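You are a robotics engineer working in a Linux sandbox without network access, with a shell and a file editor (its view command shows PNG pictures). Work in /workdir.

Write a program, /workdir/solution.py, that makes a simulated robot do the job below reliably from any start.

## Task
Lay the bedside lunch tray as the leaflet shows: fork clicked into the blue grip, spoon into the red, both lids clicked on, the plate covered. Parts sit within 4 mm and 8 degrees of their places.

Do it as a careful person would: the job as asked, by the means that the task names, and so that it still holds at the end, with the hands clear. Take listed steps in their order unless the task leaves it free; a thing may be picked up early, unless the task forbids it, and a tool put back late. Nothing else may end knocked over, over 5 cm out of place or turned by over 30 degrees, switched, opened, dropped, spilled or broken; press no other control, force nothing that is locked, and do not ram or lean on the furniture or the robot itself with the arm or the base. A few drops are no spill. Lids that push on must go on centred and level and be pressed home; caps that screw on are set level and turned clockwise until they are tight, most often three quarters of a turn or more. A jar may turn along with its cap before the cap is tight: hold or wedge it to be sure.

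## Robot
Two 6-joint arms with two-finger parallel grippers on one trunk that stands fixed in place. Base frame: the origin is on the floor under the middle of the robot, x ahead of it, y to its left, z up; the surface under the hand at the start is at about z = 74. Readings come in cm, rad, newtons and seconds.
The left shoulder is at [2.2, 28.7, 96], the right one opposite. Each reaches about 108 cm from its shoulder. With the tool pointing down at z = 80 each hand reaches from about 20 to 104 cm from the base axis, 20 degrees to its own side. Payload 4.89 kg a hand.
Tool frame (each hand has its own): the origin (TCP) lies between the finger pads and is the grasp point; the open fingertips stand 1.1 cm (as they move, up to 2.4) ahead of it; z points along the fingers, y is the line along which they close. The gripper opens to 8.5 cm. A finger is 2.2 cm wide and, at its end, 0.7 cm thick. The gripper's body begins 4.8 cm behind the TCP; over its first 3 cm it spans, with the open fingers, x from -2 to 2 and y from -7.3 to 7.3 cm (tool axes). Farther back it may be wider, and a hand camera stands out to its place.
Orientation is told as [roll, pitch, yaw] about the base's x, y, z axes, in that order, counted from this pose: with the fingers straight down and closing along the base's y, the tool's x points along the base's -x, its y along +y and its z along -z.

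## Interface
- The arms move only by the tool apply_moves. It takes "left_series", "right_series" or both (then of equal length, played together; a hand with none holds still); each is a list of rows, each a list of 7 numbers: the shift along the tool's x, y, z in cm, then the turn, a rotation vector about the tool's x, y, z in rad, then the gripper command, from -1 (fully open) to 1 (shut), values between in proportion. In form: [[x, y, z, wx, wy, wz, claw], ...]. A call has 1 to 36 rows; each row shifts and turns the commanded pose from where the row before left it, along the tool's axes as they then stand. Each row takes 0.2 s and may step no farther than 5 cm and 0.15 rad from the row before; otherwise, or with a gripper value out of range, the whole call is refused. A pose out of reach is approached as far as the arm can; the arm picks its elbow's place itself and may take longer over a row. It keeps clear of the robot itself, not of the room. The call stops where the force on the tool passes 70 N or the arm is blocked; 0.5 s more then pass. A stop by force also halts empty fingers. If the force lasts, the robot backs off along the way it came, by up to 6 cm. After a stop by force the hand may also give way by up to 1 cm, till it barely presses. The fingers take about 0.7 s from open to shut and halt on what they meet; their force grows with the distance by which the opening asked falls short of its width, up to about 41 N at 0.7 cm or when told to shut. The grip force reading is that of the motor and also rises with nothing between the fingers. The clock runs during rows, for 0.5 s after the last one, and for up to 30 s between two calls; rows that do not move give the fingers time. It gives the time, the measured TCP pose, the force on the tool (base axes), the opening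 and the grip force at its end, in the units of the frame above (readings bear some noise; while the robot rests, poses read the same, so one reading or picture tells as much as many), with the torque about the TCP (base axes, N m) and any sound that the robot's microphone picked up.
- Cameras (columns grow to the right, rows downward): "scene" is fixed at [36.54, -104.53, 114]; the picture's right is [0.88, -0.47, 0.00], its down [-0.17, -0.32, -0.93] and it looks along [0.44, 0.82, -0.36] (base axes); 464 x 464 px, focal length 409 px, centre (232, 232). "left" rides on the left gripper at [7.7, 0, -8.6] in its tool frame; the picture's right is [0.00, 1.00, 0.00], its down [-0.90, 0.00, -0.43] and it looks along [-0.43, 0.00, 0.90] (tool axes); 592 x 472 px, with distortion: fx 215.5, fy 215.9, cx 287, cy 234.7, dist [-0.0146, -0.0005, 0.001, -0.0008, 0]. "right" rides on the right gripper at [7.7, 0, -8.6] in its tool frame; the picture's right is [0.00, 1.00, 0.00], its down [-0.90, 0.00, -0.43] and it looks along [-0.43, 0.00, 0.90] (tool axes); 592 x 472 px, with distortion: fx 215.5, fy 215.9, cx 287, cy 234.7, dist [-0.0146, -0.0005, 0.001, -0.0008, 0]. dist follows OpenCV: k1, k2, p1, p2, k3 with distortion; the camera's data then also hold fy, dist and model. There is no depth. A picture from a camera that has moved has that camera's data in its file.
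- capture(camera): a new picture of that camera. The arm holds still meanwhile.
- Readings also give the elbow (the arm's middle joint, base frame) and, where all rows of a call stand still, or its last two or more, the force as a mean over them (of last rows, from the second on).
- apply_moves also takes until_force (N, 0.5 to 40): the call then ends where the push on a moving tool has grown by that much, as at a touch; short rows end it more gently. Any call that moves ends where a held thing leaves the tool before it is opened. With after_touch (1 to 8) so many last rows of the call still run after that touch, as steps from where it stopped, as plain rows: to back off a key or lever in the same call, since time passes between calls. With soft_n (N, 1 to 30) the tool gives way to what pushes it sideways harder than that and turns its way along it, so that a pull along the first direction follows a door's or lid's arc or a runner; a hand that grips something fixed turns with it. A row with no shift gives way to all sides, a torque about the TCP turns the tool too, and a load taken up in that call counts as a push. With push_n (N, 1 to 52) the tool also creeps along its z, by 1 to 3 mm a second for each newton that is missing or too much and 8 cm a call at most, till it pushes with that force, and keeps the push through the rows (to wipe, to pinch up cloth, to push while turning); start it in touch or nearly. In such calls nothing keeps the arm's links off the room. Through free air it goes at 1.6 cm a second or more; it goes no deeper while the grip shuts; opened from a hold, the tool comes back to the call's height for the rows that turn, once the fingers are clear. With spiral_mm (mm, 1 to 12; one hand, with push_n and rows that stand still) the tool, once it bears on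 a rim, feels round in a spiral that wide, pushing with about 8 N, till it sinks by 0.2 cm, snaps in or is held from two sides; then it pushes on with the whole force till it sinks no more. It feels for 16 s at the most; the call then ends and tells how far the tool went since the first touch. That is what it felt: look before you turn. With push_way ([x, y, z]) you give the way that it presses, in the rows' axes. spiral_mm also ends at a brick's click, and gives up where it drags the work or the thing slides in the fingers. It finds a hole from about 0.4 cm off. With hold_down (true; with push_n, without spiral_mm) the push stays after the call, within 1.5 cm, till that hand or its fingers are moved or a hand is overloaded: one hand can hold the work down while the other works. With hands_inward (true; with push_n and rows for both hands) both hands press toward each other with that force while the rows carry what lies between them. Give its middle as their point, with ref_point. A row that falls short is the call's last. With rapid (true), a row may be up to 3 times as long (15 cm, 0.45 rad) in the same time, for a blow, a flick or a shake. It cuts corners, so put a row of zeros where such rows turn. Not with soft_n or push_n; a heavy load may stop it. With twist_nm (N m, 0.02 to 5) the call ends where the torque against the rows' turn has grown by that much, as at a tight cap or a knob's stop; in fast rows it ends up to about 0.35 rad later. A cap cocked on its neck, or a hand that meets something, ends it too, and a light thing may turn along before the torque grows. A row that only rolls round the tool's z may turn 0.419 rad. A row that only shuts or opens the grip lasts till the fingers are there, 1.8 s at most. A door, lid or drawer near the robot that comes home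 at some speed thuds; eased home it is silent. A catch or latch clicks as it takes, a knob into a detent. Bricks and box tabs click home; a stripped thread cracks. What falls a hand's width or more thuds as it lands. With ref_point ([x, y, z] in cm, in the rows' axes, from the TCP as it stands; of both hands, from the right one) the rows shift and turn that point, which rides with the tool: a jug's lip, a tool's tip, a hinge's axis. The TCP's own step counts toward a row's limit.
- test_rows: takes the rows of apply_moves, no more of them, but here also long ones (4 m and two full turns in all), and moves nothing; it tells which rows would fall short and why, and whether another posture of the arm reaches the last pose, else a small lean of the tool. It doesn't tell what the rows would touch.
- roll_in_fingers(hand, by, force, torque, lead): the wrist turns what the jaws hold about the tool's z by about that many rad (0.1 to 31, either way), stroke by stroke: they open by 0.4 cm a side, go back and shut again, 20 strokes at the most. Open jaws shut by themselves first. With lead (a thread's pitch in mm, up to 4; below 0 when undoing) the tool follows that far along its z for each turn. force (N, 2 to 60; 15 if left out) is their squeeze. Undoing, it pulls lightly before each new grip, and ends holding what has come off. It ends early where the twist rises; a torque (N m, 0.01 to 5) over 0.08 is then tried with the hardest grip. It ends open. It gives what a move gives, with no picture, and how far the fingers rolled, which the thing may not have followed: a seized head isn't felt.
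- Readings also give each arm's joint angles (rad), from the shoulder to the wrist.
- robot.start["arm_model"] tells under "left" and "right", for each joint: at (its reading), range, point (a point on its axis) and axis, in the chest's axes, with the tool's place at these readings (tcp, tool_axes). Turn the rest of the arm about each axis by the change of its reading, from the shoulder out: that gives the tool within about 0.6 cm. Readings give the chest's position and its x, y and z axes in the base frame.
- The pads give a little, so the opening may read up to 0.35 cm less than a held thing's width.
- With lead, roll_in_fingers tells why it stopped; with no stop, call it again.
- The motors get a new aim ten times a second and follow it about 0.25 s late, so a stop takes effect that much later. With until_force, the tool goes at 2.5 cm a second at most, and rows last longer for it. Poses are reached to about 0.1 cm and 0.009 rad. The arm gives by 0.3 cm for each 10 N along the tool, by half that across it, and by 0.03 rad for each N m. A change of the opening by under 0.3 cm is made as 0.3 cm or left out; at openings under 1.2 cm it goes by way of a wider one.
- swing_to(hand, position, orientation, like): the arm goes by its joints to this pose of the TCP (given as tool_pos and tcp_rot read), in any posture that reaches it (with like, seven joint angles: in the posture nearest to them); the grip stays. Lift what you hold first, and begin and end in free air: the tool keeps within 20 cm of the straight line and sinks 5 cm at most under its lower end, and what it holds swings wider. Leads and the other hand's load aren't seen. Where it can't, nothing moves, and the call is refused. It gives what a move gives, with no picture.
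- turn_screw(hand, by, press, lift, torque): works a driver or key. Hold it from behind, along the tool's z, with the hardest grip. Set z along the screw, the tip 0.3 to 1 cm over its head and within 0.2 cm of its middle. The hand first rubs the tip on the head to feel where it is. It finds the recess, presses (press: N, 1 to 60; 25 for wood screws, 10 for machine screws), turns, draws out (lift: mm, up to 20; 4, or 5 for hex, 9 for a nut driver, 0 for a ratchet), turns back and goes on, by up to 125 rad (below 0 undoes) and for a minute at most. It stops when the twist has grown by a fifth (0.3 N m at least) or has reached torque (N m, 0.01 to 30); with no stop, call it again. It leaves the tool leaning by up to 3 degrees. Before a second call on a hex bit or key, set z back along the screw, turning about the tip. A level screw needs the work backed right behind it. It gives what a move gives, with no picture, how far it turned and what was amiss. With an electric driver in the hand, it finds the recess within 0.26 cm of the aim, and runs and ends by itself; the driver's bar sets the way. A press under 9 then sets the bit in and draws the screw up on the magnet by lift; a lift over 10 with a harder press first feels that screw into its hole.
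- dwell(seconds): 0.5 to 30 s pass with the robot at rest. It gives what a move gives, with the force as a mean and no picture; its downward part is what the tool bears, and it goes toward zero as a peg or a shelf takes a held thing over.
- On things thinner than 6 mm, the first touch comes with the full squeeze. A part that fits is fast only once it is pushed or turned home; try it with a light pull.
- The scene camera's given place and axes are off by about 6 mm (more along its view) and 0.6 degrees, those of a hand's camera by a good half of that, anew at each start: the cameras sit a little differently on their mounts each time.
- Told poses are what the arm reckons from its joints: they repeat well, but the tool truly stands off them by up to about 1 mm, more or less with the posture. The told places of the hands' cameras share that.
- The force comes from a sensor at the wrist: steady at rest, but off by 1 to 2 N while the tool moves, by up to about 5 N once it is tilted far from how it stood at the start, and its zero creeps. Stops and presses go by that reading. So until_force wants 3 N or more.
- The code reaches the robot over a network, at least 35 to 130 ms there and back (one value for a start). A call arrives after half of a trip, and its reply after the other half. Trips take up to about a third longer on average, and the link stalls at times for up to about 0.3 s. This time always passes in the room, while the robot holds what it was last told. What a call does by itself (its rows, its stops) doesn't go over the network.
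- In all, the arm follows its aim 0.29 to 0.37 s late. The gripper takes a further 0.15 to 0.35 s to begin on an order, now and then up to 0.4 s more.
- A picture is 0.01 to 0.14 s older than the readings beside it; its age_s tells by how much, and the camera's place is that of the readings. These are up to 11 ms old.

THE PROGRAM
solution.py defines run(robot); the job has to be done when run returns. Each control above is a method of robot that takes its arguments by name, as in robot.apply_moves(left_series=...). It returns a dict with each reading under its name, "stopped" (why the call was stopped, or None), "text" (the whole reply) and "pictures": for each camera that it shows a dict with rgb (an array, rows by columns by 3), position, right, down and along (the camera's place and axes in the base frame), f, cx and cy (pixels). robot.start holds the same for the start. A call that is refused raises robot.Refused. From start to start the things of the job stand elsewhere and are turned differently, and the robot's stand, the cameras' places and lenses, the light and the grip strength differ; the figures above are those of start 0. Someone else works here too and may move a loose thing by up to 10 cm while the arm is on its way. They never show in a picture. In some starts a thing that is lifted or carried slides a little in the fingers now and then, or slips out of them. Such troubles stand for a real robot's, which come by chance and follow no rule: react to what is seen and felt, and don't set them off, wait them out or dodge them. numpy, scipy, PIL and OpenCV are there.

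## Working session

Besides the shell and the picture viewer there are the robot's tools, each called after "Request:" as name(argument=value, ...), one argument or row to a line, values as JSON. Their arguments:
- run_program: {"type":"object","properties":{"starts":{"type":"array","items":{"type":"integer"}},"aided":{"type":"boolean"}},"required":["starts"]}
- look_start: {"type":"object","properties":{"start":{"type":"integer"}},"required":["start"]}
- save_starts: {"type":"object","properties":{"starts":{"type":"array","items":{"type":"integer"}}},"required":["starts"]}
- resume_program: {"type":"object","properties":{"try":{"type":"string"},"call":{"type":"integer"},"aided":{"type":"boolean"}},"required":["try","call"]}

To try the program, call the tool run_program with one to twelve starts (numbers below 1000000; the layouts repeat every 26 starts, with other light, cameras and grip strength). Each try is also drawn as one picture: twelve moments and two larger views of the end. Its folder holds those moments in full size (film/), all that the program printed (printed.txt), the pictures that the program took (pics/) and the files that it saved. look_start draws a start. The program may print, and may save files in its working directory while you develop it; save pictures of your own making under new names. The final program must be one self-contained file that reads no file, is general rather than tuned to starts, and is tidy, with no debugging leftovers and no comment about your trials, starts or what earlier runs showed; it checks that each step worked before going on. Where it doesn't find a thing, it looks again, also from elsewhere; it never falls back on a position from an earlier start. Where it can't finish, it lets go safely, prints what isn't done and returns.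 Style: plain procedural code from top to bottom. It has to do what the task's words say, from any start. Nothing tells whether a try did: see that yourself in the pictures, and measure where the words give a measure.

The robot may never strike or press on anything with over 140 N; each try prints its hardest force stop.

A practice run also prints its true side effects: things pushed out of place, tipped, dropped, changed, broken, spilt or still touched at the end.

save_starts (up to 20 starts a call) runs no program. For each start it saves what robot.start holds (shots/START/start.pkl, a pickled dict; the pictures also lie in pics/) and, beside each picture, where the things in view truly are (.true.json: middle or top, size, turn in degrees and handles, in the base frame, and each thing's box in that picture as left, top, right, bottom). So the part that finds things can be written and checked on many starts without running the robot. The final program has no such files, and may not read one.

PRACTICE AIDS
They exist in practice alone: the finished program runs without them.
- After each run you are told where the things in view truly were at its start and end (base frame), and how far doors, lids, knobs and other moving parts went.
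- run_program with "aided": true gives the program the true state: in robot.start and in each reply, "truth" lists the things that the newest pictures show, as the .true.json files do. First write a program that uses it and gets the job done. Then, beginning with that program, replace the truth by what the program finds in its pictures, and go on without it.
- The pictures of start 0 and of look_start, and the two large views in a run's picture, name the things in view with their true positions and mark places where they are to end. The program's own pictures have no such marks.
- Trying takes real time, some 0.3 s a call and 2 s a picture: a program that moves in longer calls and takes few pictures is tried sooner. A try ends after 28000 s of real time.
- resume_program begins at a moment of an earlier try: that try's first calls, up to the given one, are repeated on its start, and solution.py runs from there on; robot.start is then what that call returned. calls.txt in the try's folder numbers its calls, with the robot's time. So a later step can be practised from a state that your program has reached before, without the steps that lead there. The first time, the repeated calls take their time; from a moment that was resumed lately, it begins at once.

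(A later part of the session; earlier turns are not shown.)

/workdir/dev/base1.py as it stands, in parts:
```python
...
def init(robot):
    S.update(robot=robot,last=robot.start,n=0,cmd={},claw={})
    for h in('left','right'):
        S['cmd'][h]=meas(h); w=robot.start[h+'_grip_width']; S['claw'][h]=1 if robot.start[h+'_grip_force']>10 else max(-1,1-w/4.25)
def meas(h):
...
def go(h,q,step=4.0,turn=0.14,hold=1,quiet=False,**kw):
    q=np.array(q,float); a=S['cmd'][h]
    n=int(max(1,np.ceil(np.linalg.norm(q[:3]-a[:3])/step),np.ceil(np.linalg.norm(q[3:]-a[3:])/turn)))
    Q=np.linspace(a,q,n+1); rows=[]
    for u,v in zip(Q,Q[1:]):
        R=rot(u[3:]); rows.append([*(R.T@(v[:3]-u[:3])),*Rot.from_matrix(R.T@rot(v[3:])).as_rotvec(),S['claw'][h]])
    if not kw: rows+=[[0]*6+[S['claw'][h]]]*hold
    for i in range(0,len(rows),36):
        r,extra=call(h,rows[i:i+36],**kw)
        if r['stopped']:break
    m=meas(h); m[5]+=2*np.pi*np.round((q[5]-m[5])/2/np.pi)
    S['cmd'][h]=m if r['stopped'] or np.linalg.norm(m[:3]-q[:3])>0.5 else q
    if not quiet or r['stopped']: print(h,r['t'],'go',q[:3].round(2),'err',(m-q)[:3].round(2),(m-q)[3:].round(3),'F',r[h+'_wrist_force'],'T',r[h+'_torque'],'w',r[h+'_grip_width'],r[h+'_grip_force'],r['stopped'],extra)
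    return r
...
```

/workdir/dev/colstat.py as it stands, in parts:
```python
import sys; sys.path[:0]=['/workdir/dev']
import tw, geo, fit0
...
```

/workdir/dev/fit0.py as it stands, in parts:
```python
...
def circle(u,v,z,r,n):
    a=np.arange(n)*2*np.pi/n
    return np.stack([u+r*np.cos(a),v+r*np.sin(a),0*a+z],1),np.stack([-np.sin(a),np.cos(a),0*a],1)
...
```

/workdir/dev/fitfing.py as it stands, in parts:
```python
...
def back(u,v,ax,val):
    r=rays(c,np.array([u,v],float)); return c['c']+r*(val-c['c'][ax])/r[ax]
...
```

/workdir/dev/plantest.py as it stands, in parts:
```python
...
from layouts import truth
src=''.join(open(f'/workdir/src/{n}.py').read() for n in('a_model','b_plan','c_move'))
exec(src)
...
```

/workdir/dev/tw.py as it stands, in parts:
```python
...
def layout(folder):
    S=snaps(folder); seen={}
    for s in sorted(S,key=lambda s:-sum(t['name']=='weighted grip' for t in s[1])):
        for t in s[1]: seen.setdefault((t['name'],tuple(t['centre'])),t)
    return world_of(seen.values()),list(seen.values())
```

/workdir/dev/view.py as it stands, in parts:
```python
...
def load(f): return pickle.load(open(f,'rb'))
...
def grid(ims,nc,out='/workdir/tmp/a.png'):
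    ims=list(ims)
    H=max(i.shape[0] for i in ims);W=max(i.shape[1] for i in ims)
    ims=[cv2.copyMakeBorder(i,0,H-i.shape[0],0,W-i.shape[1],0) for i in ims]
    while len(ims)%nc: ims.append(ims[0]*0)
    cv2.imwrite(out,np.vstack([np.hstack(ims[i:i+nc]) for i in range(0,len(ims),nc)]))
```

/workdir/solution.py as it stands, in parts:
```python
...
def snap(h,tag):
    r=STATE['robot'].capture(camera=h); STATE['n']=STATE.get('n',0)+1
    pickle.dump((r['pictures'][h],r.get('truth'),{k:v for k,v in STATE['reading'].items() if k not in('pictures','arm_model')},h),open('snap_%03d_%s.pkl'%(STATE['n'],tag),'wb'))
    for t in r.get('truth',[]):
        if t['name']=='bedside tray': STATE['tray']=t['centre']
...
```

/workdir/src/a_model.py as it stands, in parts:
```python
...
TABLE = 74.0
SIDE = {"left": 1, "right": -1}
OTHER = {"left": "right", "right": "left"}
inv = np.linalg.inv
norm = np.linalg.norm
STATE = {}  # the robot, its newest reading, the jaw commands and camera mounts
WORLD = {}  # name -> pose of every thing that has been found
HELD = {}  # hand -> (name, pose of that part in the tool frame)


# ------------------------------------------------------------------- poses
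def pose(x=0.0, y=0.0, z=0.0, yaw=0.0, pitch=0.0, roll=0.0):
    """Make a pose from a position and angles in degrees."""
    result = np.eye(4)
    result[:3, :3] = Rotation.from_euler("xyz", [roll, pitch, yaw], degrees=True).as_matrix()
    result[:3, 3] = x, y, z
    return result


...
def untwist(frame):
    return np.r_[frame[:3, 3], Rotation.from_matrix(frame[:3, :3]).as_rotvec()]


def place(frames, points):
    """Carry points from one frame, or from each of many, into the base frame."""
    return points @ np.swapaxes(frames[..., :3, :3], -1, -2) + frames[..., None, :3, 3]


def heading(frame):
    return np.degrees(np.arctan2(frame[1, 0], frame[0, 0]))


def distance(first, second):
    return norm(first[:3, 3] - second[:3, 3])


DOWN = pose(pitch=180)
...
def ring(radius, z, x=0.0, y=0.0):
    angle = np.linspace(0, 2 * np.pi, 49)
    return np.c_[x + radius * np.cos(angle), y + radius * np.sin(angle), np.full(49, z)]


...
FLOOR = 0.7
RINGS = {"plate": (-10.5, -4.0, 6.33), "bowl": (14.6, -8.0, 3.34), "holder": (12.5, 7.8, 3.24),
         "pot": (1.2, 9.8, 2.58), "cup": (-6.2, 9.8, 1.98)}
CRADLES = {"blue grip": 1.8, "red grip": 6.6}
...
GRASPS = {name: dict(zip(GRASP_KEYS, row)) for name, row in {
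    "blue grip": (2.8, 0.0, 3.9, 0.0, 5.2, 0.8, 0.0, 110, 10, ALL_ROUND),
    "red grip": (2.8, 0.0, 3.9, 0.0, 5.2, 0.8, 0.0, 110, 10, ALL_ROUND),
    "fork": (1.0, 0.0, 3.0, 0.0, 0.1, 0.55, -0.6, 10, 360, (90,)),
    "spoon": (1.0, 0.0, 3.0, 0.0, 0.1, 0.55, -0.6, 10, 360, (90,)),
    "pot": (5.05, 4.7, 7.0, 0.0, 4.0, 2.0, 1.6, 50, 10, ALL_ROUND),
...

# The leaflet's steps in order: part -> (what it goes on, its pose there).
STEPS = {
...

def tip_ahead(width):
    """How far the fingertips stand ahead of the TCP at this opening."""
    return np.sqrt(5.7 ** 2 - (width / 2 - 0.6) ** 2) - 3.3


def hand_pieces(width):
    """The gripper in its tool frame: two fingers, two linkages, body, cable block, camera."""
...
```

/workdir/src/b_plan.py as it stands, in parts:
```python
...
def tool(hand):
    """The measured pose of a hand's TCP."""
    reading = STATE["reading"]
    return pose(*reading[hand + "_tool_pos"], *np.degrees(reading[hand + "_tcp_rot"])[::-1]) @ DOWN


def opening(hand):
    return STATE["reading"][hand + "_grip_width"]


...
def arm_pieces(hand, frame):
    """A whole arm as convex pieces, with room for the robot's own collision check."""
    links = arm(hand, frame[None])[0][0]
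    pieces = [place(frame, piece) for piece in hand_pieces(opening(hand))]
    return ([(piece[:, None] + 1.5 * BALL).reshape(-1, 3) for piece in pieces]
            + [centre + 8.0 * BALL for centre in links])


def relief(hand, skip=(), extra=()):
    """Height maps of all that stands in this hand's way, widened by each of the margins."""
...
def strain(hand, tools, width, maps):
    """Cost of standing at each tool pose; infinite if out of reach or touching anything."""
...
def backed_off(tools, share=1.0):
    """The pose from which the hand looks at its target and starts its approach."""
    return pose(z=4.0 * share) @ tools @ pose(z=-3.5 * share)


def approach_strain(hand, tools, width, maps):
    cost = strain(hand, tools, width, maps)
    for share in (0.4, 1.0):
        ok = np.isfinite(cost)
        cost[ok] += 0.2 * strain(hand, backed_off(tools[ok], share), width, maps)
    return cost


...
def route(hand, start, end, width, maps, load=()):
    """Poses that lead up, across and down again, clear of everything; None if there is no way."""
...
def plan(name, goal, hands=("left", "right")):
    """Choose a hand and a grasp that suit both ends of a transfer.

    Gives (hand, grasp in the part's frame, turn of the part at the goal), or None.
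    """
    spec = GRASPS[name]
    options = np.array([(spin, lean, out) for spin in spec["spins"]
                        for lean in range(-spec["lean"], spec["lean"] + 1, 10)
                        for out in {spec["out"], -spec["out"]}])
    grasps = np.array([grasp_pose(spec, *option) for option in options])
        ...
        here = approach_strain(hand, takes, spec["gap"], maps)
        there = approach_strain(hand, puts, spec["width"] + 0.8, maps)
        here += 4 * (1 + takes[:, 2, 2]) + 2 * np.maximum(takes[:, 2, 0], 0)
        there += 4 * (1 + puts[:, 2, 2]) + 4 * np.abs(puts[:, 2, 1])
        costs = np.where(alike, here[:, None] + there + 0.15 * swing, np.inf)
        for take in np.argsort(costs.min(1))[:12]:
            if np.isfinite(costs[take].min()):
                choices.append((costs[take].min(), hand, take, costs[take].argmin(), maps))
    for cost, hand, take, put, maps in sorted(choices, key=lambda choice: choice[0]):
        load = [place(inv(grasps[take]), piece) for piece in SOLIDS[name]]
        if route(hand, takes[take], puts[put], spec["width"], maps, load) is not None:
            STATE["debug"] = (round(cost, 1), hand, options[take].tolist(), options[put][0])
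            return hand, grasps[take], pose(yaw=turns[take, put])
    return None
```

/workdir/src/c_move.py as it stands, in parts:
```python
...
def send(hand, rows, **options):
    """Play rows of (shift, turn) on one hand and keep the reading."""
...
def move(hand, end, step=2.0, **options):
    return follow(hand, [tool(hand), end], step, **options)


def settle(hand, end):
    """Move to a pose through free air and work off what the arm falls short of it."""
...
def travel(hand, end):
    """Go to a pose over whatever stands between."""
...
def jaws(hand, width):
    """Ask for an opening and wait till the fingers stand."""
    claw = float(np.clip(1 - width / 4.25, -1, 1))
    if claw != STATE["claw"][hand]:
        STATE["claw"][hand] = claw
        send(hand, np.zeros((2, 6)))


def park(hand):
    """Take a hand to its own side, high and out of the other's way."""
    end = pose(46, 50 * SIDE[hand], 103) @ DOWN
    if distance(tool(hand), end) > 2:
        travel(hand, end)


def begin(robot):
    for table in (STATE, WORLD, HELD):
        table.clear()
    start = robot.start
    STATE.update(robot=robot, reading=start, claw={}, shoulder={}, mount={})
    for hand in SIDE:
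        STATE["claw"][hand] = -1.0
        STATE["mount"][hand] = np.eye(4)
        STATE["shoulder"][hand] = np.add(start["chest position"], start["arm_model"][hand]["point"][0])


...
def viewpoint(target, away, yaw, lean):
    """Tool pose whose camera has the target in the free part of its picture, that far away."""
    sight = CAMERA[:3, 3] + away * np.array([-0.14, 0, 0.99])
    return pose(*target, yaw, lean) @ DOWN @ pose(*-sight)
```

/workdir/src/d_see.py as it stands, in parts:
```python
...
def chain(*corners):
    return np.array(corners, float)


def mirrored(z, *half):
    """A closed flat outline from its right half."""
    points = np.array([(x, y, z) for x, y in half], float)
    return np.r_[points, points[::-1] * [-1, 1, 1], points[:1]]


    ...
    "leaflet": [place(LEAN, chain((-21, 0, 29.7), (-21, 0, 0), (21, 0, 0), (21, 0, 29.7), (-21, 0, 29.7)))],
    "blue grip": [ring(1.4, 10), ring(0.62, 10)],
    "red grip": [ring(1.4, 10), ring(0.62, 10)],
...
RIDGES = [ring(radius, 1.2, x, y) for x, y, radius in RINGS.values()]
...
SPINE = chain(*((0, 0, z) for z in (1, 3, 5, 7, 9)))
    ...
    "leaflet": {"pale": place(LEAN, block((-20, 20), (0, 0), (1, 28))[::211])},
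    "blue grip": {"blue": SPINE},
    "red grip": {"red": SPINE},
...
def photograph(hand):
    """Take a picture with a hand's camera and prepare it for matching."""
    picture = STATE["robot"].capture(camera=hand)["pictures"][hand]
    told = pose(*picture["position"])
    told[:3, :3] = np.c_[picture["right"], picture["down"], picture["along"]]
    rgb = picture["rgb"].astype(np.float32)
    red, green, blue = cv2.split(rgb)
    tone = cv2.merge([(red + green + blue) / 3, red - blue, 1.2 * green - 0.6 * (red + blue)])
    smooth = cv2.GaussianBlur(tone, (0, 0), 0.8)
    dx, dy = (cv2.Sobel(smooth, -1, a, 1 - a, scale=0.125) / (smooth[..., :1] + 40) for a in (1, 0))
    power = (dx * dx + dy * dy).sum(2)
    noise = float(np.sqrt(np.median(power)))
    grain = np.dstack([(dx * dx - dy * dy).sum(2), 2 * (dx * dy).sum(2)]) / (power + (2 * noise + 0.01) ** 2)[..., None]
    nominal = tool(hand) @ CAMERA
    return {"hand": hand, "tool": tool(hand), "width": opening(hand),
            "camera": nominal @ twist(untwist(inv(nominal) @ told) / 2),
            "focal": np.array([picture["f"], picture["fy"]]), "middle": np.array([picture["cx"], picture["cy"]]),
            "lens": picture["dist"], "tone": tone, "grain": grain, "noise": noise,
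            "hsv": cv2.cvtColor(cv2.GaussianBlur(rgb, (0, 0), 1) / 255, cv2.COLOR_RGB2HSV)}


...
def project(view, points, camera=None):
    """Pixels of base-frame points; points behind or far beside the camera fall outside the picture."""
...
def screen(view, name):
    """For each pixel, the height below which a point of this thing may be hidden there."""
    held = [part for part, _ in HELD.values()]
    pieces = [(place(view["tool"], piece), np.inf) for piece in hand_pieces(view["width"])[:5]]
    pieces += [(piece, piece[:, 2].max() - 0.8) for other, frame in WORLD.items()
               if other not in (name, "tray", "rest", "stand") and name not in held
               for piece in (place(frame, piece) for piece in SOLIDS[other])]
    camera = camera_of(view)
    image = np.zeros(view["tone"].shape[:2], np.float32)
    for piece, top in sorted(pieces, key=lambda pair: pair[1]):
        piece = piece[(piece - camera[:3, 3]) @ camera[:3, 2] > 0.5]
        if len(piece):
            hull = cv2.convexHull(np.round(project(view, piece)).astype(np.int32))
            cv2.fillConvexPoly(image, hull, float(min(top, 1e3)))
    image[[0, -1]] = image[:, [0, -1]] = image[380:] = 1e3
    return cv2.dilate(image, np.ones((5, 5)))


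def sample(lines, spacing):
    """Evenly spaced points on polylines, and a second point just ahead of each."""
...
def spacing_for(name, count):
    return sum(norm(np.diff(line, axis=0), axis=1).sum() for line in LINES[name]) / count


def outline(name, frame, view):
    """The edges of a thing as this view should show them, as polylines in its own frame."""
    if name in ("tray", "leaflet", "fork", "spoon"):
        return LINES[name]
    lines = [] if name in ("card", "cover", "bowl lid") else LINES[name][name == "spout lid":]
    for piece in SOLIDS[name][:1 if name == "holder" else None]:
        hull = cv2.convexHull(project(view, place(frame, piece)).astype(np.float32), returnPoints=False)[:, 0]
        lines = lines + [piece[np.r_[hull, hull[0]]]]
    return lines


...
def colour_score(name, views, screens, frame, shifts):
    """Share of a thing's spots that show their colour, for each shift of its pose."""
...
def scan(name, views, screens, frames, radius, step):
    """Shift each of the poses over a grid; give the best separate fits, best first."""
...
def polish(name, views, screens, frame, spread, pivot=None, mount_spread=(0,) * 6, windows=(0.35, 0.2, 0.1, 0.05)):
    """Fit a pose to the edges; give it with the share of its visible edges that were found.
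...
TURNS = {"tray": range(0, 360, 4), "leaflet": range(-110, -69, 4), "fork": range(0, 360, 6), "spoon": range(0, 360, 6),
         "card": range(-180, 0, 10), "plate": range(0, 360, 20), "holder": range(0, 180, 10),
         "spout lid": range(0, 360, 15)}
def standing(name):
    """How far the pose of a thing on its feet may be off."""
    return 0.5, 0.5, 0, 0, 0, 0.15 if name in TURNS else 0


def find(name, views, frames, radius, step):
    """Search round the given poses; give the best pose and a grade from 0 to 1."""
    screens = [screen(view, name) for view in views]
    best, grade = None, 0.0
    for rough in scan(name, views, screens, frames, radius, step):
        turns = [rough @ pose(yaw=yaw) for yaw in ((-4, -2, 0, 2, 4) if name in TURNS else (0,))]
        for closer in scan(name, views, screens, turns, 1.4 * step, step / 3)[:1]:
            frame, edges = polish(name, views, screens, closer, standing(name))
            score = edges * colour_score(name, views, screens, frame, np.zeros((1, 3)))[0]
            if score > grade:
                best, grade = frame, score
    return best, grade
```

View /workdir/tmp/a.png

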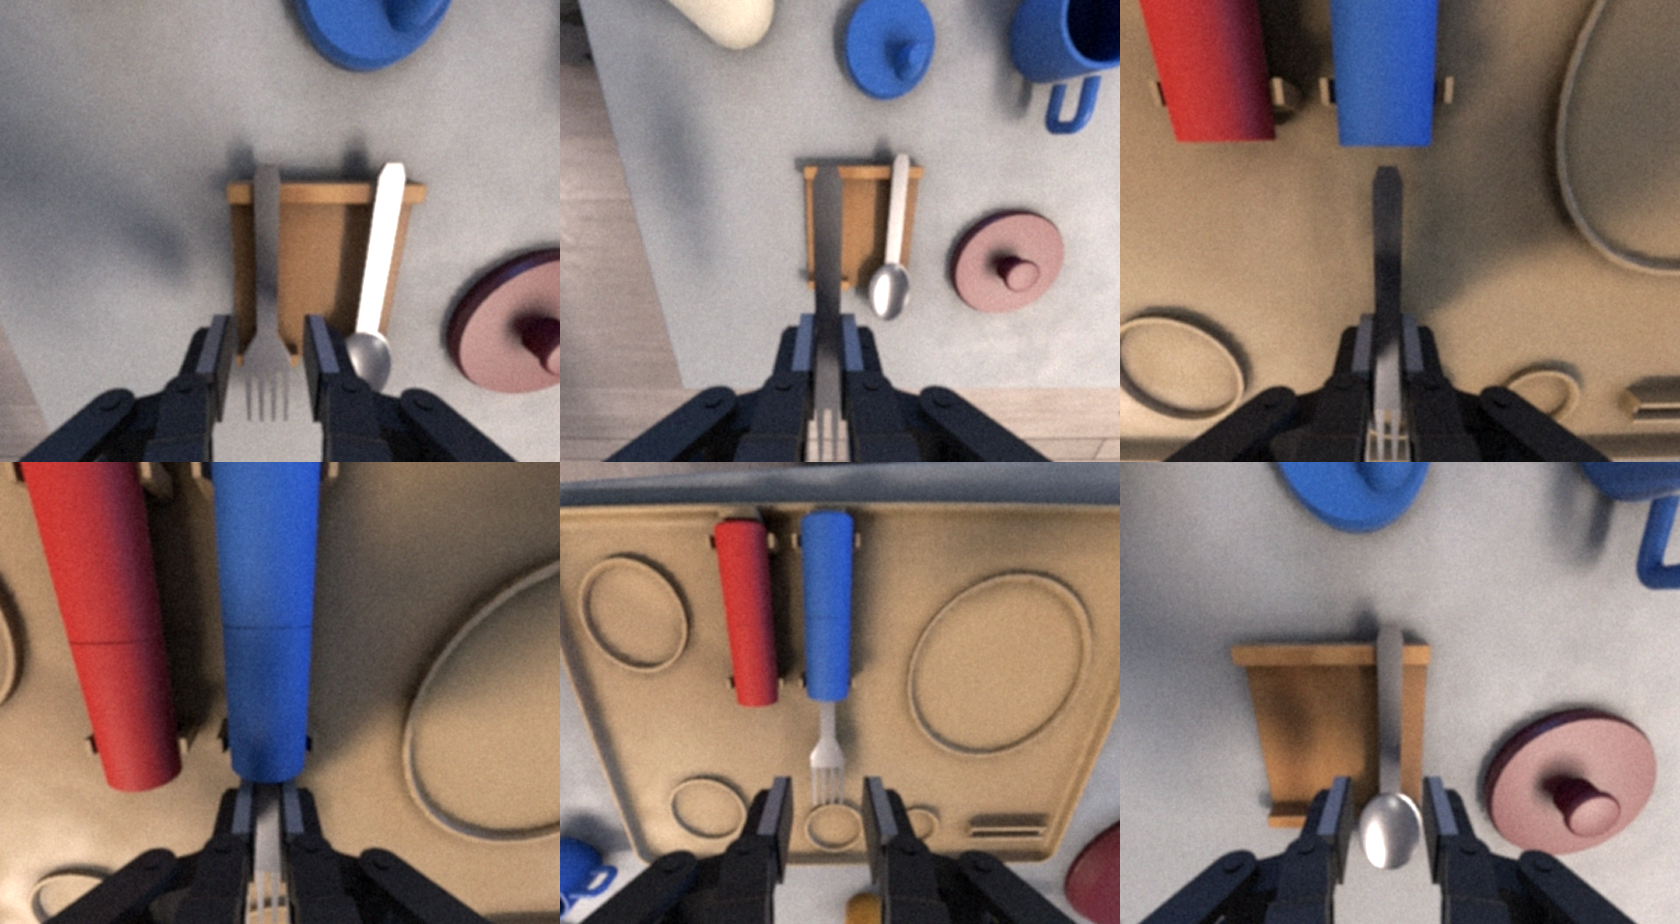

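```bash
cd /workdir; python - <<'E'
import re
def sub(f,a,b,n=1):
    s=open(f).read(); assert a in s,(f,a); open(f,'w').write(s.replace(a,b,n))
A,B,C,D=['src/%s.py'%n for n in('a_model','b_plan','c_move','d_see')]
sub(B,'            STATE["debug"] = (round(cost, 1), hand, options[take].tolist(), options[put][0])\n','')
sub(B,' ** 1\n','\n')
sub(B,'for cost, hand, take, put, maps in sorted','for _, hand, take, put, maps in sorted')
s=open(A).read()
i=s.index("# The leaflet's steps"); j=s.index('def tip_ahead')
s=s[:i]+'''# The leaflet's steps in order: part -> (what it goes on, its pose there, how deep it sinks in).
STEPS = {
    "blue grip": ("tray", pose(CRADLES["blue grip"], -13.1, 2.6, roll=-90), 1.5),
    "red grip": ("tray", pose(CRADLES["red grip"], -13.1, 2.6, roll=-90), 1.5),
    "fork": ("blue grip", pose(0, 0.12, 11.6, roll=90), 5.0),
    "spoon": ("red grip", pose(0, 0.12, 11.6, roll=90), 5.0),
    "pot": ("tray", pose(*RINGS["pot"][:2], FLOOR), 0.5),
    "cup": ("tray", pose(*RINGS["cup"][:2], FLOOR), 0.5),
    "card": ("tray", pose(-14.5, 9.8, FLOOR), 0.9),
    "plate": ("tray", pose(*RINGS["plate"][:2], FLOOR), 0.5),
    "cover": ("plate", pose(z=2.4), 0.8),
    "bowl": ("tray", pose(*RINGS["bowl"][:2], FLOOR), 0.5),
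    "bowl lid": ("bowl", pose(z=4.2), 0.5),
    "holder": ("tray", pose(*RINGS["holder"][:2], FLOOR), 0.5),
    "beaker": ("holder", pose(z=0.4), 4.6),
    "spout lid": ("beaker", pose(z=8.4), 0.8),
}
CUTLERY = ("fork", "spoon")
# Lids that click on: the height of the face that is pressed, and how far the click lowers them.
LIDS = {"bowl lid": (1.1, 0.2), "spout lid": (1.3, 0.2)}


'''+s[j:]
s=s.replace('HELD = {}  # hand -> (name, pose of that part in the tool frame)\n','HELD = {}  # hand -> (name, pose of that part in the tool frame)\nLAID = []  # the parts that lie in their places on the tray\n')
open(A,'w').write(s)
sub(C,'(STATE, WORLD, HELD)','(STATE, WORLD, HELD, LAID)')
sub(D,'''    "blue grip": [ring(1.4, 10), ring(0.62, 10)],''','''    "rest": [mirrored(1.0, (4.1, -5.2), (4.1, 4.3))],
    "blue grip": [ring(1.4, 10), ring(0.62, 10)],''')
sub(D,'''    "blue grip": {"blue": SPINE},''','''    "rest": {"brown": chain(*((x, y, 0.6) for x in (-3.5, 0, 3.5) for y in (-4.7, -2, 1)))},
    "blue grip": {"blue": SPINE},''')
sub(D,'("tray", "leaflet", "fork", "spoon"):','("tray", "leaflet", "rest", "fork", "spoon"):')
sub(D,'"card": range(-180, 0, 10),','"rest": range(0, 180, 10), "card": range(-180, 0, 10),')
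sub(D,'''return {"hand": hand, "tool": tool(hand), "width": opening(hand),''','''hands = [place(tool(side), piece) for side in SIDE for piece in hand_pieces(opening(side))[:5 if side == hand else 7]]
    return {"hand": hand, "hands": hands,''')
sub(D,'''    pieces = [(place(view["tool"], piece), np.inf) for piece in hand_pieces(view["width"])[:5]]''','''    pieces = [(piece, np.inf) for piece in view["hands"]]''')
sub(D,'''def find(name, views, frames, radius, step):''','''def fit(name, views, frame, spread, **options):
    """Fit a pose to pictures; give it with a grade from 0 to 1."""
    screens = [screen(view, name) for view in views]
    frame, edges = polish(name, views, screens, frame, spread, **options)
    return frame, edges * colour_score(name, views, screens, frame, np.zeros((1, 3)))[0]


def find(name, views, frames, radius, step):''')
sub(D,'''            frame, edges = polish(name, views, screens, closer, standing(name))
            score = edges * colour_score(name, views, screens, frame, np.zeros((1, 3)))[0]
''','''            frame, score = fit(name, views, closer, standing(name))
''')
E
cat > src/e_task.py <<'E'

# ----------------------------------------------------------------- looking

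FOUND = 0.25
LOOSE = ("leaflet", "plate", "cover", "holder", "bowl", "bowl lid", "spout lid", "blue grip", "red grip",
         "pot", "card", "beaker", "cup", "rest", "spoon", "fork")
FOOT = {"card": 0.8, "fork": 1.4, "spoon": 1.4}
OVERVIEW = ((68, 42, 0, 0), (88, 38, 0, -12), (86, 10, 0, -12), (68, 8, 0, 0))
WIDE = (0.8, 0.6, 0.4, 0.25, 0.15, 0.1, 0.05)


def overview(stations=OVERVIEW):
    """Photograph the whole table from high above, each hand its own half."""
    views = []
    for hand, side in SIDE.items():
        park(OTHER[hand])
        for x, y, yaw, lean in stations:
            travel(hand, pose(x, y * side, 107, yaw * side, lean) @ DOWN)
            views.append(photograph(hand))
    return views


def look_at(hand, target, stations):
    """Photograph a point from each of the stations (distance, yaw, lean) that the hand can take."""
    views = []
    for away, yaw, lean in stations:
        end = viewpoint(target, away, yaw * SIDE[hand], lean)
        maps = relief(hand)
        if (np.isfinite(strain(hand, end[None], opening(hand), maps)[0])
                and route(hand, tool(hand), end, opening(hand), maps) is not None):
            travel(hand, end)
            views.append(photograph(hand))
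    return views


def note(name, frame):
    """Keep a thing's pose; what lies on the tray goes with the tray, the card's stand with the card."""
    if name == "tray":
        for part in LAID:
            WORLD[part] = frame @ inv(WORLD["tray"]) @ WORLD[part]
    if name == "card" and abs(frame[2, 3] - TABLE - FOOT["card"]) < 0.01:
        WORLD["stand"] = frame @ pose(z=-FOOT["card"])
    WORLD[name] = frame


def find_anywhere(name, views):
    """Search the whole table for a thing; give its pose and the grade."""
    turns, z = TURNS.get(name, (0,)), TABLE + FOOT.get(name, 0)
    if name == "tray":
        screens = [screen(view, name) for view in views]
        for rough in scan(name, views, screens, [pose(72, 0, z, yaw) for yaw in range(0, 360, 10)], 28, 1.3)[:1]:
            turned_ways = [rough @ pose(yaw=yaw + flip) for yaw in range(-6, 7, 2) for flip in (0, 180)]
            for closer in scan(name, views, screens, turned_ways, 2, 0.4)[:1]:
                return calibrate(views, closer)
        return None, 0.0
    if name == "leaflet":
        return find(name, views, [pose(102, 0, z, yaw) for yaw in turns], 30, 1.0)
    if name in CUTLERY:
        if "rest" not in WORLD:
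            return None, 0.0
        ways = [WORLD["rest"] @ pose(z=FOOT[name], yaw=yaw + flip) for yaw in range(-12, 13, 4) for flip in (0, 180)]
        return find(name, views, ways, 5, 0.3)
    return max((find(name, views, [pose(79, y, z, yaw) for yaw in turns], 37, 0.7) for y in (-35, 35)),
               key=lambda result: result[1])


def calibrate(views, tray):
    """Fit the tray and, with it, how the cameras sit on their mounts."""
    return fit("tray", views, tray, (2, 2, 0, 0, 0, 0.1), mount_spread=(0.5,) * 3 + (0.01,) * 3, windows=WIDE)


def survey():
    """Find the tray and every loose thing, and calibrate both cameras on the tray."""
    views = []
    for stations in (OVERVIEW, ((58, 55, -30, -20), (76, 58, 0, -15), (78, 24, 0, -25), (56, 16, 0, -15))):
        views += overview(stations)
        for name in ("tray",) + LOOSE:
            if name not in WORLD:
                frame, grade = find_anywhere(name, views)
                if grade > FOUND:
                    note(name, frame)
        if all(name in WORLD for name in ("tray",) + LOOSE):
            break
    if "tray" not in WORLD:
        raise RuntimeError("the tray is not found")
    for hand in ("right", "left"):
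        park(OTHER[hand])
        views += look_at(hand, WORLD["tray"][:3, 3], ((26, -60, -20), (24, 0, -5), (24, 110, -5), (24, -130, -10)))
    note("tray", calibrate(views, WORLD["tray"])[0])
    park("left")


def search(name, hand):
    """Look for a thing from above the place where it was last seen, then over the whole table."""
    frame, grade = None, 0.0
    last = WORLD.get(name)
    if last is not None:
        views = look_at(hand, last[:3, 3], ((30, 0, -10), (30, -50, -20), (30, 50, -20)))
        if views:
            z = TABLE + FOOT.get(name, 0)
            frame, grade = find(name, views, [pose(*last[:2, 3], z, yaw) for yaw in TURNS.get(name, (0,))], 14, 0.5)
    if grade < FOUND:
        frame, grade = find_anywhere(name, overview())
    if grade < FOUND:
        raise RuntimeError("the %s is not found" % name)
    note(name, frame)


def recheck(name, view):
    """Correct a resting thing's pose from a close picture; give how far it was off, in cm."""
    before = WORLD[name]
    frame, grade = fit(name, [view], before, standing(name))
    if grade < 0.6:
        turns = [before @ pose(yaw=yaw) for yaw in TURNS.get(name, (0,))]
        frame, grade = max((frame, grade), find(name, [view], turns, 3, 0.3), key=lambda result: result[1])
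    if grade < FOUND:
        search(name, view["hand"])
        return np.inf
    note(name, frame)
    return distance(before, frame) + 3 * norm(untwist(inv(before) @ frame)[3:])


def recheck_tray(view):
    frame, grade = fit("tray", [view], WORLD["tray"], (0.2, 0.2, 0, 0, 0, 0.01))
    if grade > FOUND:
        note("tray", frame)


def recheck_load(hand, view):
    """See that the held part is still there, and how it sits in the fingers."""
    name, in_tool = HELD[hand]
    frame, grade = fit(name, [view], WORLD[name], (0.15, 0.05, 0.1, 0.02, 0.03, 0.01), pivot=tool(hand) @ pose(z=1.5))
    if abs(opening(hand) - GRASPS[name]["width"]) > 0.6:
        del HELD[hand]
        raise RuntimeError("the %s fell from the fingers" % name)
    if grade > FOUND:
        HELD[hand] = name, inv(tool(hand)) @ frame
        WORLD[name] = frame


# ---------------------------------------------------------------- handling

NUDGES = ((0, 0), (0, 0), (0.15, 0), (-0.15, 0), (0, 0.15), (0, -0.15), (0.2, 0.2), (-0.2, -0.2), (0.2, -0.2), (-0.2, 0.2))


def goal_of(name):
    base, local, _ = STEPS[name]
    return WORLD[base] @ local


def take(name, offset=np.eye(4)):
    """Grasp a part and lift it; give the hand, and the pose relative to its goal that suits this grasp."""
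    spec = GRASPS[name]
    for _ in range(6):
        choice = plan(name, goal_of(name) @ offset)
        if choice is None:
            raise RuntimeError("no hand can take the %s to its place" % name)
        hand, grasp, turn = choice
        park(OTHER[hand])
        jaws(hand, spec["gap"])
        travel(hand, backed_off(WORLD[name] @ grasp))
        if recheck(name, photograph(hand)) > 0.8:
            continue
        settle(hand, backed_off(WORLD[name] @ grasp, 0.8))
        if recheck(name, photograph(hand)) > 0.2:
            continue
        if not move(hand, WORLD[name] @ grasp, 0.6, until_force=4):
            settle(hand, WORLD[name] @ grasp)
            photograph(hand)
            jaws(hand, spec["squeeze"])
            if abs(opening(hand) - spec["width"]) < 0.5:
                HELD[hand] = name, inv(grasp)
                photograph(hand)
                move(hand, pose(z=3.0) @ tool(hand), 1.0)
                recheck_load(hand, photograph(hand))
                return hand, offset @ turn
            jaws(hand, spec["gap"])
        move(hand, backed_off(tool(hand)))
    raise RuntimeError("the %s cannot be grasped" % name)


def let_go(hand):
    """Open the fingers a little and draw them back."""
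    name, _ = HELD.pop(hand)
    jaws(hand, GRASPS[name]["width"] + 0.8)
    move(hand, backed_off(tool(hand), 0.5), 1.0)
    jaws(hand, GRASPS[name]["gap"])
    move(hand, backed_off(tool(hand), 0.5))


def put(hand, offset):
    """Lower the held part into its place, till it stands at the right height, and let go."""
    name = HELD[hand][0]
    depth = STEPS[name][2]

    def aim(x, y, z):
        return pose(x, y, z) @ goal_of(name) @ offset @ inv(HELD[hand][1])

    travel(hand, aim(0, 0, depth + 2.5))
    for x, y in NUDGES:
        view = photograph(hand)
        recheck_load(hand, view)
        recheck_tray(view)
        settle(hand, aim(x, y, depth + 0.5))
        photograph(hand)
        move(hand, aim(x, y, -0.5), 0.2, until_force=3)
        photograph(hand)
        if tool(hand)[2, 3] < aim(x, y, 0.3)[2, 3]:
            let_go(hand)
            return
        move(hand, aim(x, y, depth + 1.5), 1.0)
    raise RuntimeError("the %s does not go into its place" % name)


def check_place(name, hand, offset=np.eye(4)):
    """See that a part lies where it should."""
    goal = goal_of(name) @ offset
    view = photograph(hand)
    frame, grade = fit(name, [view], goal, (0.3, 0.3, 0, 0, 0, 0.1))
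    WORLD[name] = frame


def hold_tray(hand, clear_of):
    """Press the tray onto the table with closed fingertips, out of the other hand's way."""
    tray = WORLD["tray"]
    maps = relief(hand, extra=clear_of)
    spots = np.array([(u, v) for u in range(-16, 17, 2) for v in range(-9, 6, 2)])
    ways = [pose(yaw=yaw * SIDE[hand], pitch=-lean) @ DOWN @ pose(z=-tip_ahead(0))
            for yaw in (-90, -60, -30) for lean in (20, 30, 40)]
    tips = place(tray, np.c_[spots, np.full(len(spots), FLOOR + 1.0)])
    tools = np.array([pose(*tip) @ way for tip in tips for way in ways])
    costs = approach_strain(hand, tools, 0.0, maps) + 0.1 * norm(tools[:, :2, 3] - tool(OTHER[hand])[:2, 3], axis=1)
    if not np.isfinite(costs.min()):
        raise RuntimeError("no room to hold the tray")
    end = tools[costs.argmin()]
    jaws(hand, 0.0)
    travel(hand, backed_off(end))
    photograph(hand)
    settle(hand, end)
    if not move(hand, pose(z=-1.2) @ end, 0.2, until_force=4):
        raise RuntimeError("the tray is not felt")
    send(hand, np.zeros((5, 6)), push_n=30, push_way=[float(k) for k in -end[2, :3]], hold_down=True)
    photograph(hand)


def push_till_click(hand, way, most):
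    """Push in small steps along a direction; tell whether it clicked before the force got that high."""
    rest = np.array(STATE["reading"][hand + "_wrist_force"])
    row = np.r_[0.12 * way @ tool(hand)[:3, :3], 0, 0, 0]
    for count in range(1, 25):
        send(hand, [row])
        force = (rest - STATE["reading"][hand + "_wrist_force"]) @ way
        clicked = "snap" in str(STATE["reading"].get("heard"))
        if clicked or force > most:
            break
    send(hand, [-row * force / 6])
    return clicked


def insert(name):
    """Push a piece of cutlery into its grip while the other hand holds the tray."""
    hand, offset = take(name)
    grip, _, depth = STEPS[name]
    helper = OTHER[hand]

    def aim(x, y, z):
        return goal_of(name) @ pose(x, y, z) @ inv(HELD[hand][1])

    travel(hand, aim(0, depth + 1.0, 1.5))
    hold_tray(helper, arm_pieces(hand, aim(0, 0, 0)))
    clicked = False
    for x, z in NUDGES:
        view = photograph(hand)
        recheck_load(hand, view)
        WORLD[grip] = fit(grip, [view], WORLD[grip], (0.2, 0.2, 0, 0, 0, 0.02))[0]
        settle(hand, aim(x, depth + 0.5, 1.6 * z))
        photograph(hand)
        photograph(helper)
        move(hand, aim(x, 0.5, 1.6 * z), 0.3, until_force=4)
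        if distance(tool(hand), aim(0, 0, 0)) < 1.5:
            clicked = push_till_click(hand, -goal_of(name)[:3, 1], 28)
            photograph(hand)
            let_go(hand)
            break
        move(hand, aim(0, depth + 1.0, 0), 0.5)
    move(helper, pose(z=2.0) @ backed_off(tool(helper)))
    park(helper)
    check_place(name, hand)
    if not clicked:
        raise RuntimeError("the %s did not click into its grip" % name)


def press_lid(name, hand):
    """Press a lid home with a fingertip on either side of its knob or spout."""
    height, drop = LIDS[name]
    width = 3.4
    turns = (0, 180) if name == "spout lid" else range(0, 360, 15)
    tools = np.array([WORLD[name] @ pose(z=height + 0.4, yaw=90 + yaw) @ DOWN @ pose(z=-tip_ahead(width)) for yaw in turns])
    costs = approach_strain(hand, tools, width, relief(hand, skip=[name]))
    if not np.isfinite(costs.min()):
        raise RuntimeError("the %s cannot be reached" % name)
    end = tools[costs.argmin()]
    jaws(hand, width)
    travel(hand, pose(z=4.0) @ end)
    photograph(hand)
    settle(hand, end)
    clicked = push_till_click(hand, np.array([0, 0, -1.0]), 52)
    move(hand, backed_off(end), 1.0)
    if not clicked:
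        raise RuntimeError("the %s did not click on" % name)
    WORLD[name] = WORLD[name] @ pose(z=-drop)
    photograph(hand)


def lay(name):
    """Do one step of the leaflet."""
    if name not in WORLD:
        search(name, "right")
    if name in CUTLERY:
        return insert(name)
    if name in CRADLES and plan(name, goal_of(name)) is None:
        reverse = pose(z=10, roll=180)
        hand, offset = take(name, reverse)
        put(hand, offset)
        check_place(name, hand, reverse)
        park(hand)
    hand, offset = take(name)
    put(hand, offset)
    check_place(name, hand)
    if name in LIDS:
        press_lid(name, hand)


def run(robot):
    begin(robot)
    survey()
    for name in STEPS:
        try:
            lay(name)
            LAID.append(name)
        except RuntimeError as problem:
            print(problem)
            for hand in list(HELD):
                let_go(hand)
        for hand in SIDE:
            park(hand)
E
cat > dev/wrap.py <<'E'


# ---- development logging
import pickle as _pk, time as _tm, traceback as _tb, inspect as _ins
np.set_printoptions(suppress=True, precision=2, linewidth=200)
_L = open('log.txt', 'w'); _S = []; _depth = [0]; _T = {}
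def _log(*a): print('%6.1f' % STATE.get('reading', {}).get('t', 0), '  ' * _depth[0], *a, file=_L, flush=True)
def _fmt(x):
    if isinstance(x, np.ndarray) and x.shape == (4, 4):
        return '<%.2f %.2f %.2f | %.1f %.1f %.1f>' % (*x[:3, 3], *Rotation.from_matrix(x[:3, :3]).as_euler('ZYX', degrees=True))
    if isinstance(x, (tuple, list)): return '(' + ', '.join(_fmt(y) for y in x[:4]) + (' ..' if len(x) > 4 else '') + ')'
    if isinstance(x, dict): return 'v%s' % x.get('id')
    if isinstance(x, (float, np.floating)): return '%.2f' % x
    return str(x)[:60]
def _wrap(n, head):
    f = globals()[n]
    def g(*a, **k):
        if head: _log('>', n, _fmt(a))
        _depth[0] += 1; t0 = _tm.process_time()
        try: r = f(*a, **k)
        except Exception as e:
            _depth[0] -= 1; _log('!', n, repr(e)); raise
        _depth[0] -= 1
        if not head or r is not None: _log('=', n, _fmt(a) if not head else '', '->', _fmt(r), '%.0fs' % (_tm.process_time() - t0) if _tm.process_time() - t0 > 3 else '')
        return r
    globals()[n] = g
class _Robot:
    def __init__(s, r): s.r = r; s.start = r.start; s.n = 0; s.last = None
    def capture(s, camera):
        s.n += 1; r = s.r.capture(camera=camera); s.last = r
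        return r
    def apply_moves(s, **k):
        s.n += 1; r = s.r.apply_moves(**k); h = 'left' if 'left_series' in k else 'right'
        rows = k[h + '_series']; extra = {a: b for a, b in k.items() if 'series' not in a}
        first = r['text'].split('\n')[0]
        _log('.%d' % s.n, h[0], len(rows), extra or '', np.array(r[h + '_tool_pos']), 'F', np.array(r[h + '_wrist_force']), 'w', r[h + '_grip_width'], 'g', r[h + '_grip_force'], r.get('heard') or '', (r['stopped'] or '')[:90], '' if r['stopped'] or 'short' not in r['text'] and 'meet' not in r['text'] else r['text'][:300].replace('\n', ' '))
        return r
_photo = photograph
def photograph(hand):
    v = _photo(hand); R = STATE['robot']; v['id'] = R.n; fr = _ins.stack()
    tag = '/'.join('%s:%s' % (f.function, f.frame.f_locals.get('name', '')) for f in fr[1:] if f.function not in ('g', 'run') and f.frame.f_globals is globals())
    _S.append(dict(id=R.n, hand=hand, tag=tag, line=fr[1].lineno, pic={k: x for k, x in R.last['pictures'][hand].items() if k != 'rgb'}, truth=R.last.get('truth'),
                   reading={k: x for k, x in STATE['reading'].items() if k not in ('pictures', 'arm_model', 'truth', 'text')}, world=dict(WORLD), held=dict(HELD), laid=list(LAID), mount=dict(STATE['mount'])))
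    _log('photo', R.n, hand, tag.split('/')[0])
    return v
for _n in ('lay', 'take', 'put', 'insert', 'hold_tray', 'press_lid', 'search', 'survey', 'let_go', 'check_place', 'push_till_click', 'recover', 'inspect', 'transfer'):
    if _n in globals(): _wrap(_n, True)
for _n in ('plan', 'fit', 'find_anywhere', 'recheck'): _wrap(_n, False)
_run = run
def run(robot):
    try: _run(_Robot(robot))
    except Exception as e:
        _log(_tb.format_exc()); print('CRASH', repr(e))
    finally: _pk.dump(_S, open('snaps.pkl', 'wb'))
E
cat > dev/build.sh <<'E'
#!/bin/bash
cd /workdir; cat src/a_model.py src/b_plan.py src/c_move.py src/d_see.py src/e_task.py $@ > solution.py; python -m pyflakes solution.py 2>/dev/null; python -c "import ast;ast.parse(open('solution.py').read())"; wc -l solution.py
E
chmod +x dev/build.sh; dev/build.sh dev/wrap.py
cat > dev/lib.py <<'E'
import sys,time,glob,pickle,os; os.environ['OMP_NUM_THREADS']='1'; sys.path[:0]=['/workdir','/workdir/dev']
import tw
exec(compile(''.join(open(f'/workdir/src/{n}.py').read() for n in('a_model','b_plan','c_move','d_see','e_task')),'SRC','exec'))
np.set_printoptions(suppress=True,linewidth=200,precision=3)
class Rep:
    def capture(s,camera): return dict(pictures={camera:s.p})
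def reset():
    STATE.clear(); WORLD.clear(); HELD.clear(); LAID.clear()
    STATE.update(robot=Rep(),claw={},shoulder={h:np.array([6,42.*s,96]) for h,s in SIDE.items()},mount={h:np.eye(4) for h in SIDE})
def view_of(snap):
    p,t,l,h=snap[:4]; STATE['robot'].p=p; STATE['reading']=l; v=photograph(h); v['rgb']=p['rgb']; v['truth']=t; return v
def snaps(folder):
    S=pickle.load(open(folder+'/snaps.pkl','rb'))
    for s in S: s['folder']=folder
    return S
def restore(s):
    reset(); WORLD.update(s['world']); HELD.update(s['held']); LAID.extend(s['laid']); STATE['mount']=dict(s['mount'])
    return load_view(s)
def load_view(s):
    p=dict(s['pic']); p['rgb']=cv2.imread('%s/pics/%03d_%s.png'%(s['folder'],s['id'],s['hand']))[:,:,::-1].copy()
    v=view_of((p,s['truth'],s['reading'],s['hand'])); v['id']=s['id']; return v
def draw(v,items,scale=2,box=None,gain=1.3,hidden=None,text=None):
    im=np.clip(cv2.resize(v['rgb'][:,:,::-1],None,fx=scale,fy=scale,interpolation=cv2.INTER_CUBIC)*gain,0,255).astype(np.uint8); allp=[]
    if hidden is not None: im[cv2.resize(hidden,None,fx=scale,fy=scale,interpolation=0)>900,0]=160
    for n,f in items:
        P=sample(outline(n,f,v)+(RIDGES if n=='tray' else []),spacing_for(n,60))[0]; uv=project(v,place(f,P)); allp.append(uv)
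        for x,y in ((uv+.5)*scale-.5).round().astype(int):
            if 0<=x<im.shape[1] and 0<=y<im.shape[0]: cv2.circle(im,(int(x),int(y)),1,(0,255,0),-1)
    if box:
        c=np.clip(np.median(allp[0],0)*scale,box//2,[im.shape[1]-box//2,im.shape[0]-box//2]).astype(int); im=im[c[1]-box//2:c[1]+box//2,c[0]-box//2:c[0]+box//2].copy()
    if text: cv2.putText(im,text,(4,14),0,.45,(0,255,255))
    return im
from view import grid
def wrap(a,p=360): return (a+p/2)%p-p/2
E
cat > dev/t_find.py <<'E'
from lib import *
for s in map(int,sys.argv[1:]):
    reset(); d=f'/workdir/runs/019_start{s}'; V=[view_of(x) for x in tw.snaps(d)]; W,_=tw.layout(d); t=time.time(); out=[]
    vs=[V[i] for i in(0,1,2,3,7,8,9,10)]
    for n in ('tray',)+LOOSE:
        t0=time.time(); f,g=find_anywhere(n,vs)
        if f is None: out.append(n.upper()+' none'); continue
        note(n,f)
        if n not in W: continue
        T=W[n] if 'grip' not in n else min((W['blue grip'],W['red grip']),key=lambda T:distance(T,f))
        e=distance(T,f); a=wrap(heading(f)-heading(T),180 if n in('holder','rest') else 360) if n in TURNS else 0
        out.append(f"{n[:2]+n.split()[-1][0]*(' ' in n)} {g:.2f}"+(f" !{e:.2f}" if e>.2 else '')+(f" !{a:.0f}d" if abs(a)>2 else '')+(f" {time.time()-t0:.0f}s" if time.time()-t0>4 else ''))
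    print(s,'|'.join(out),round(time.time()-t),flush=True)
E
cd dev; (python t_find.py 0 1 2 > ../tmp/o1 2>&1 & python t_find.py 3 4 5 > ../tmp/o2 2>&1; wait); cat ../tmp/o1 ../tmp/o2
```

```text
1180 solution.py
0 tr 0.67 !0.35|le 0.36 !1.52|pl 0.55 !0.30|co 0.49 !0.28|ho 0.46|bo 0.50 !0.21|bol 0.64|spl 0.48 !-104d|blg 0.71 !0.23|reg 0.72 !0.26|po 0.69|ca 0.57 !0.33|be 0.51 !0.26|cu 0.59 !0.23|re 0.36 !2.10|sp 0.60|fo 0.51 !5.12 25
1 tr 0.78 !0.52|le 0.47 !0.66|pl 0.58 !0.44 !-3d 4s|co 0.68 !0.40|ho 0.57 !0.35|bo 0.63 !0.43|bol 0.62 !0.28|spl 0.40 !0.36 !-153d|blg 0.77 !0.46|reg 0.75 !0.45|po 0.71 !0.38|ca 0.68 !0.46|be 0.67 !0.38|cu 0.74 !0.47|re 0.33 !28.40 !19d|sp 0.56 !35.29 !-161d|fo 0.49 !29.72 !-159d 25
2 tr 0.73 !0.29|le 0.44 !0.36|pl 0.55 !-3d|co 0.64|ho 0.48 !0.32|bo 0.62 !0.25|bol 0.38 !0.37|spl 0.49 !0.24|blg 0.80|reg 0.66|po 0.49 !0.34|ca 0.64|be 0.56 !0.28|cu 0.65|re 0.34 !2.31|sp 0.59 !0.45|fo 0.51 !5.24 24
3 tr 0.78|pl 0.53 !3d 4s|co 0.72|ho 0.56 !0.27|bo 0.52|bol 0.67 !0.32|spl 0.35 !66d|blg 0.80 !0.27|reg 0.75|po 0.54 !0.20|ca 0.52 !0.21 !-7d|be 0.61 !0.30|cu 0.69|re 0.44 !22.45 !13d|sp 0.38 !26.52 !-172d|fo 0.40 !28.08 !-168d 25
4 tr 0.78 !0.38|le 0.41 !0.53|pl 0.54 !0.44|co 0.58 !0.43|ho 0.51 !0.28|bo 0.57 !0.29|bol 0.67 !0.29|spl 0.58 !0.25|blg 0.78 !0.34|reg 0.77 !0.35|po 0.67 !0.34|ca 0.62 !0.40|be 0.63 !0.31|cu 0.70 !0.34|re 0.45 !2.40|sp 0.62 !0.25|fo 0.59 24
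5 tr 0.78|le 0.37 !0.46 !-2d|pl 0.56 !-3d|co 0.63|ho 0.55|bo 0.58|bol 0.64 !0.32|spl 0.47 !-127d|blg 0.75|reg 0.81|po 0.54|ca 0.61|be 0.59|cu 0.77|re 0.27 !33.75 !22d|sp 0.50 !32.96 !22d|fo 0.44 !38.81 !-156d 25
```

```bash
cd /workdir/dev; cat > t_rest.py <<'E'
from lib import *
ims=[]
LINES['rest']=[chain((-4.2,-5.2,1.4),(4.2,-5.2,1.4),(4.2,-4.4,1.4),(-4.2,-4.4,1.4),(-4.2,-5.2,1.4)),mirrored(.6,(4.0,-5.2),(4.0,4.3))]
for s in range(12):
    reset(); d=f'/workdir/runs/019_start{s}'; S=tw.snaps(d); W,_=tw.layout(d)
    STATE['mount'],_=pickle.load(open(d+'/cal.pkl','rb')); v=view_of(S[0])
    print(s,*[(untwist(inv(W['rest'])@W[n])[[0,1,5]]*[1,1,57.3]).round(1) for n in('fork','spoon')])
    ims.append(draw(v,[('rest',W['rest'])],4,400))
grid(ims[:8],4)
E
python t_rest.py
```

```text
0 [2.5 0.4 0. ] [-2.6  0.4  0. ]
1 [ 2.5  0.5 -0. ] [-2.5  0.5 -0. ]
2 [ 2.5  0.5 -0. ] [-2.5  0.5 -0. ]
3 [ 2.5  0.4 -0. ] [-2.5  0.4 -0. ]
4 [ 2.5  0.4 -0. ] [-2.5  0.4 -0. ]
5 [ 2.5  0.5 -0. ] [-2.6  0.4 -0. ]
6 [ 2.5  0.4 -0. ] [-2.5  0.5 -0. ]
7 [ 2.5  0.5 -0. ] [-2.5  0.5 -0. ]
8 [ 2.5  0.5 -0. ] [-2.5  0.5 -0. ]
9 [ 2.5  0.4 -0. ] [-2.5  0.5 -0. ]
10 [ 2.5  0.4 -0. ] [-2.5  0.5 -0. ]
11 [ 2.5  0.4 -0. ] [-2.5  0.5 -0. ]
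```

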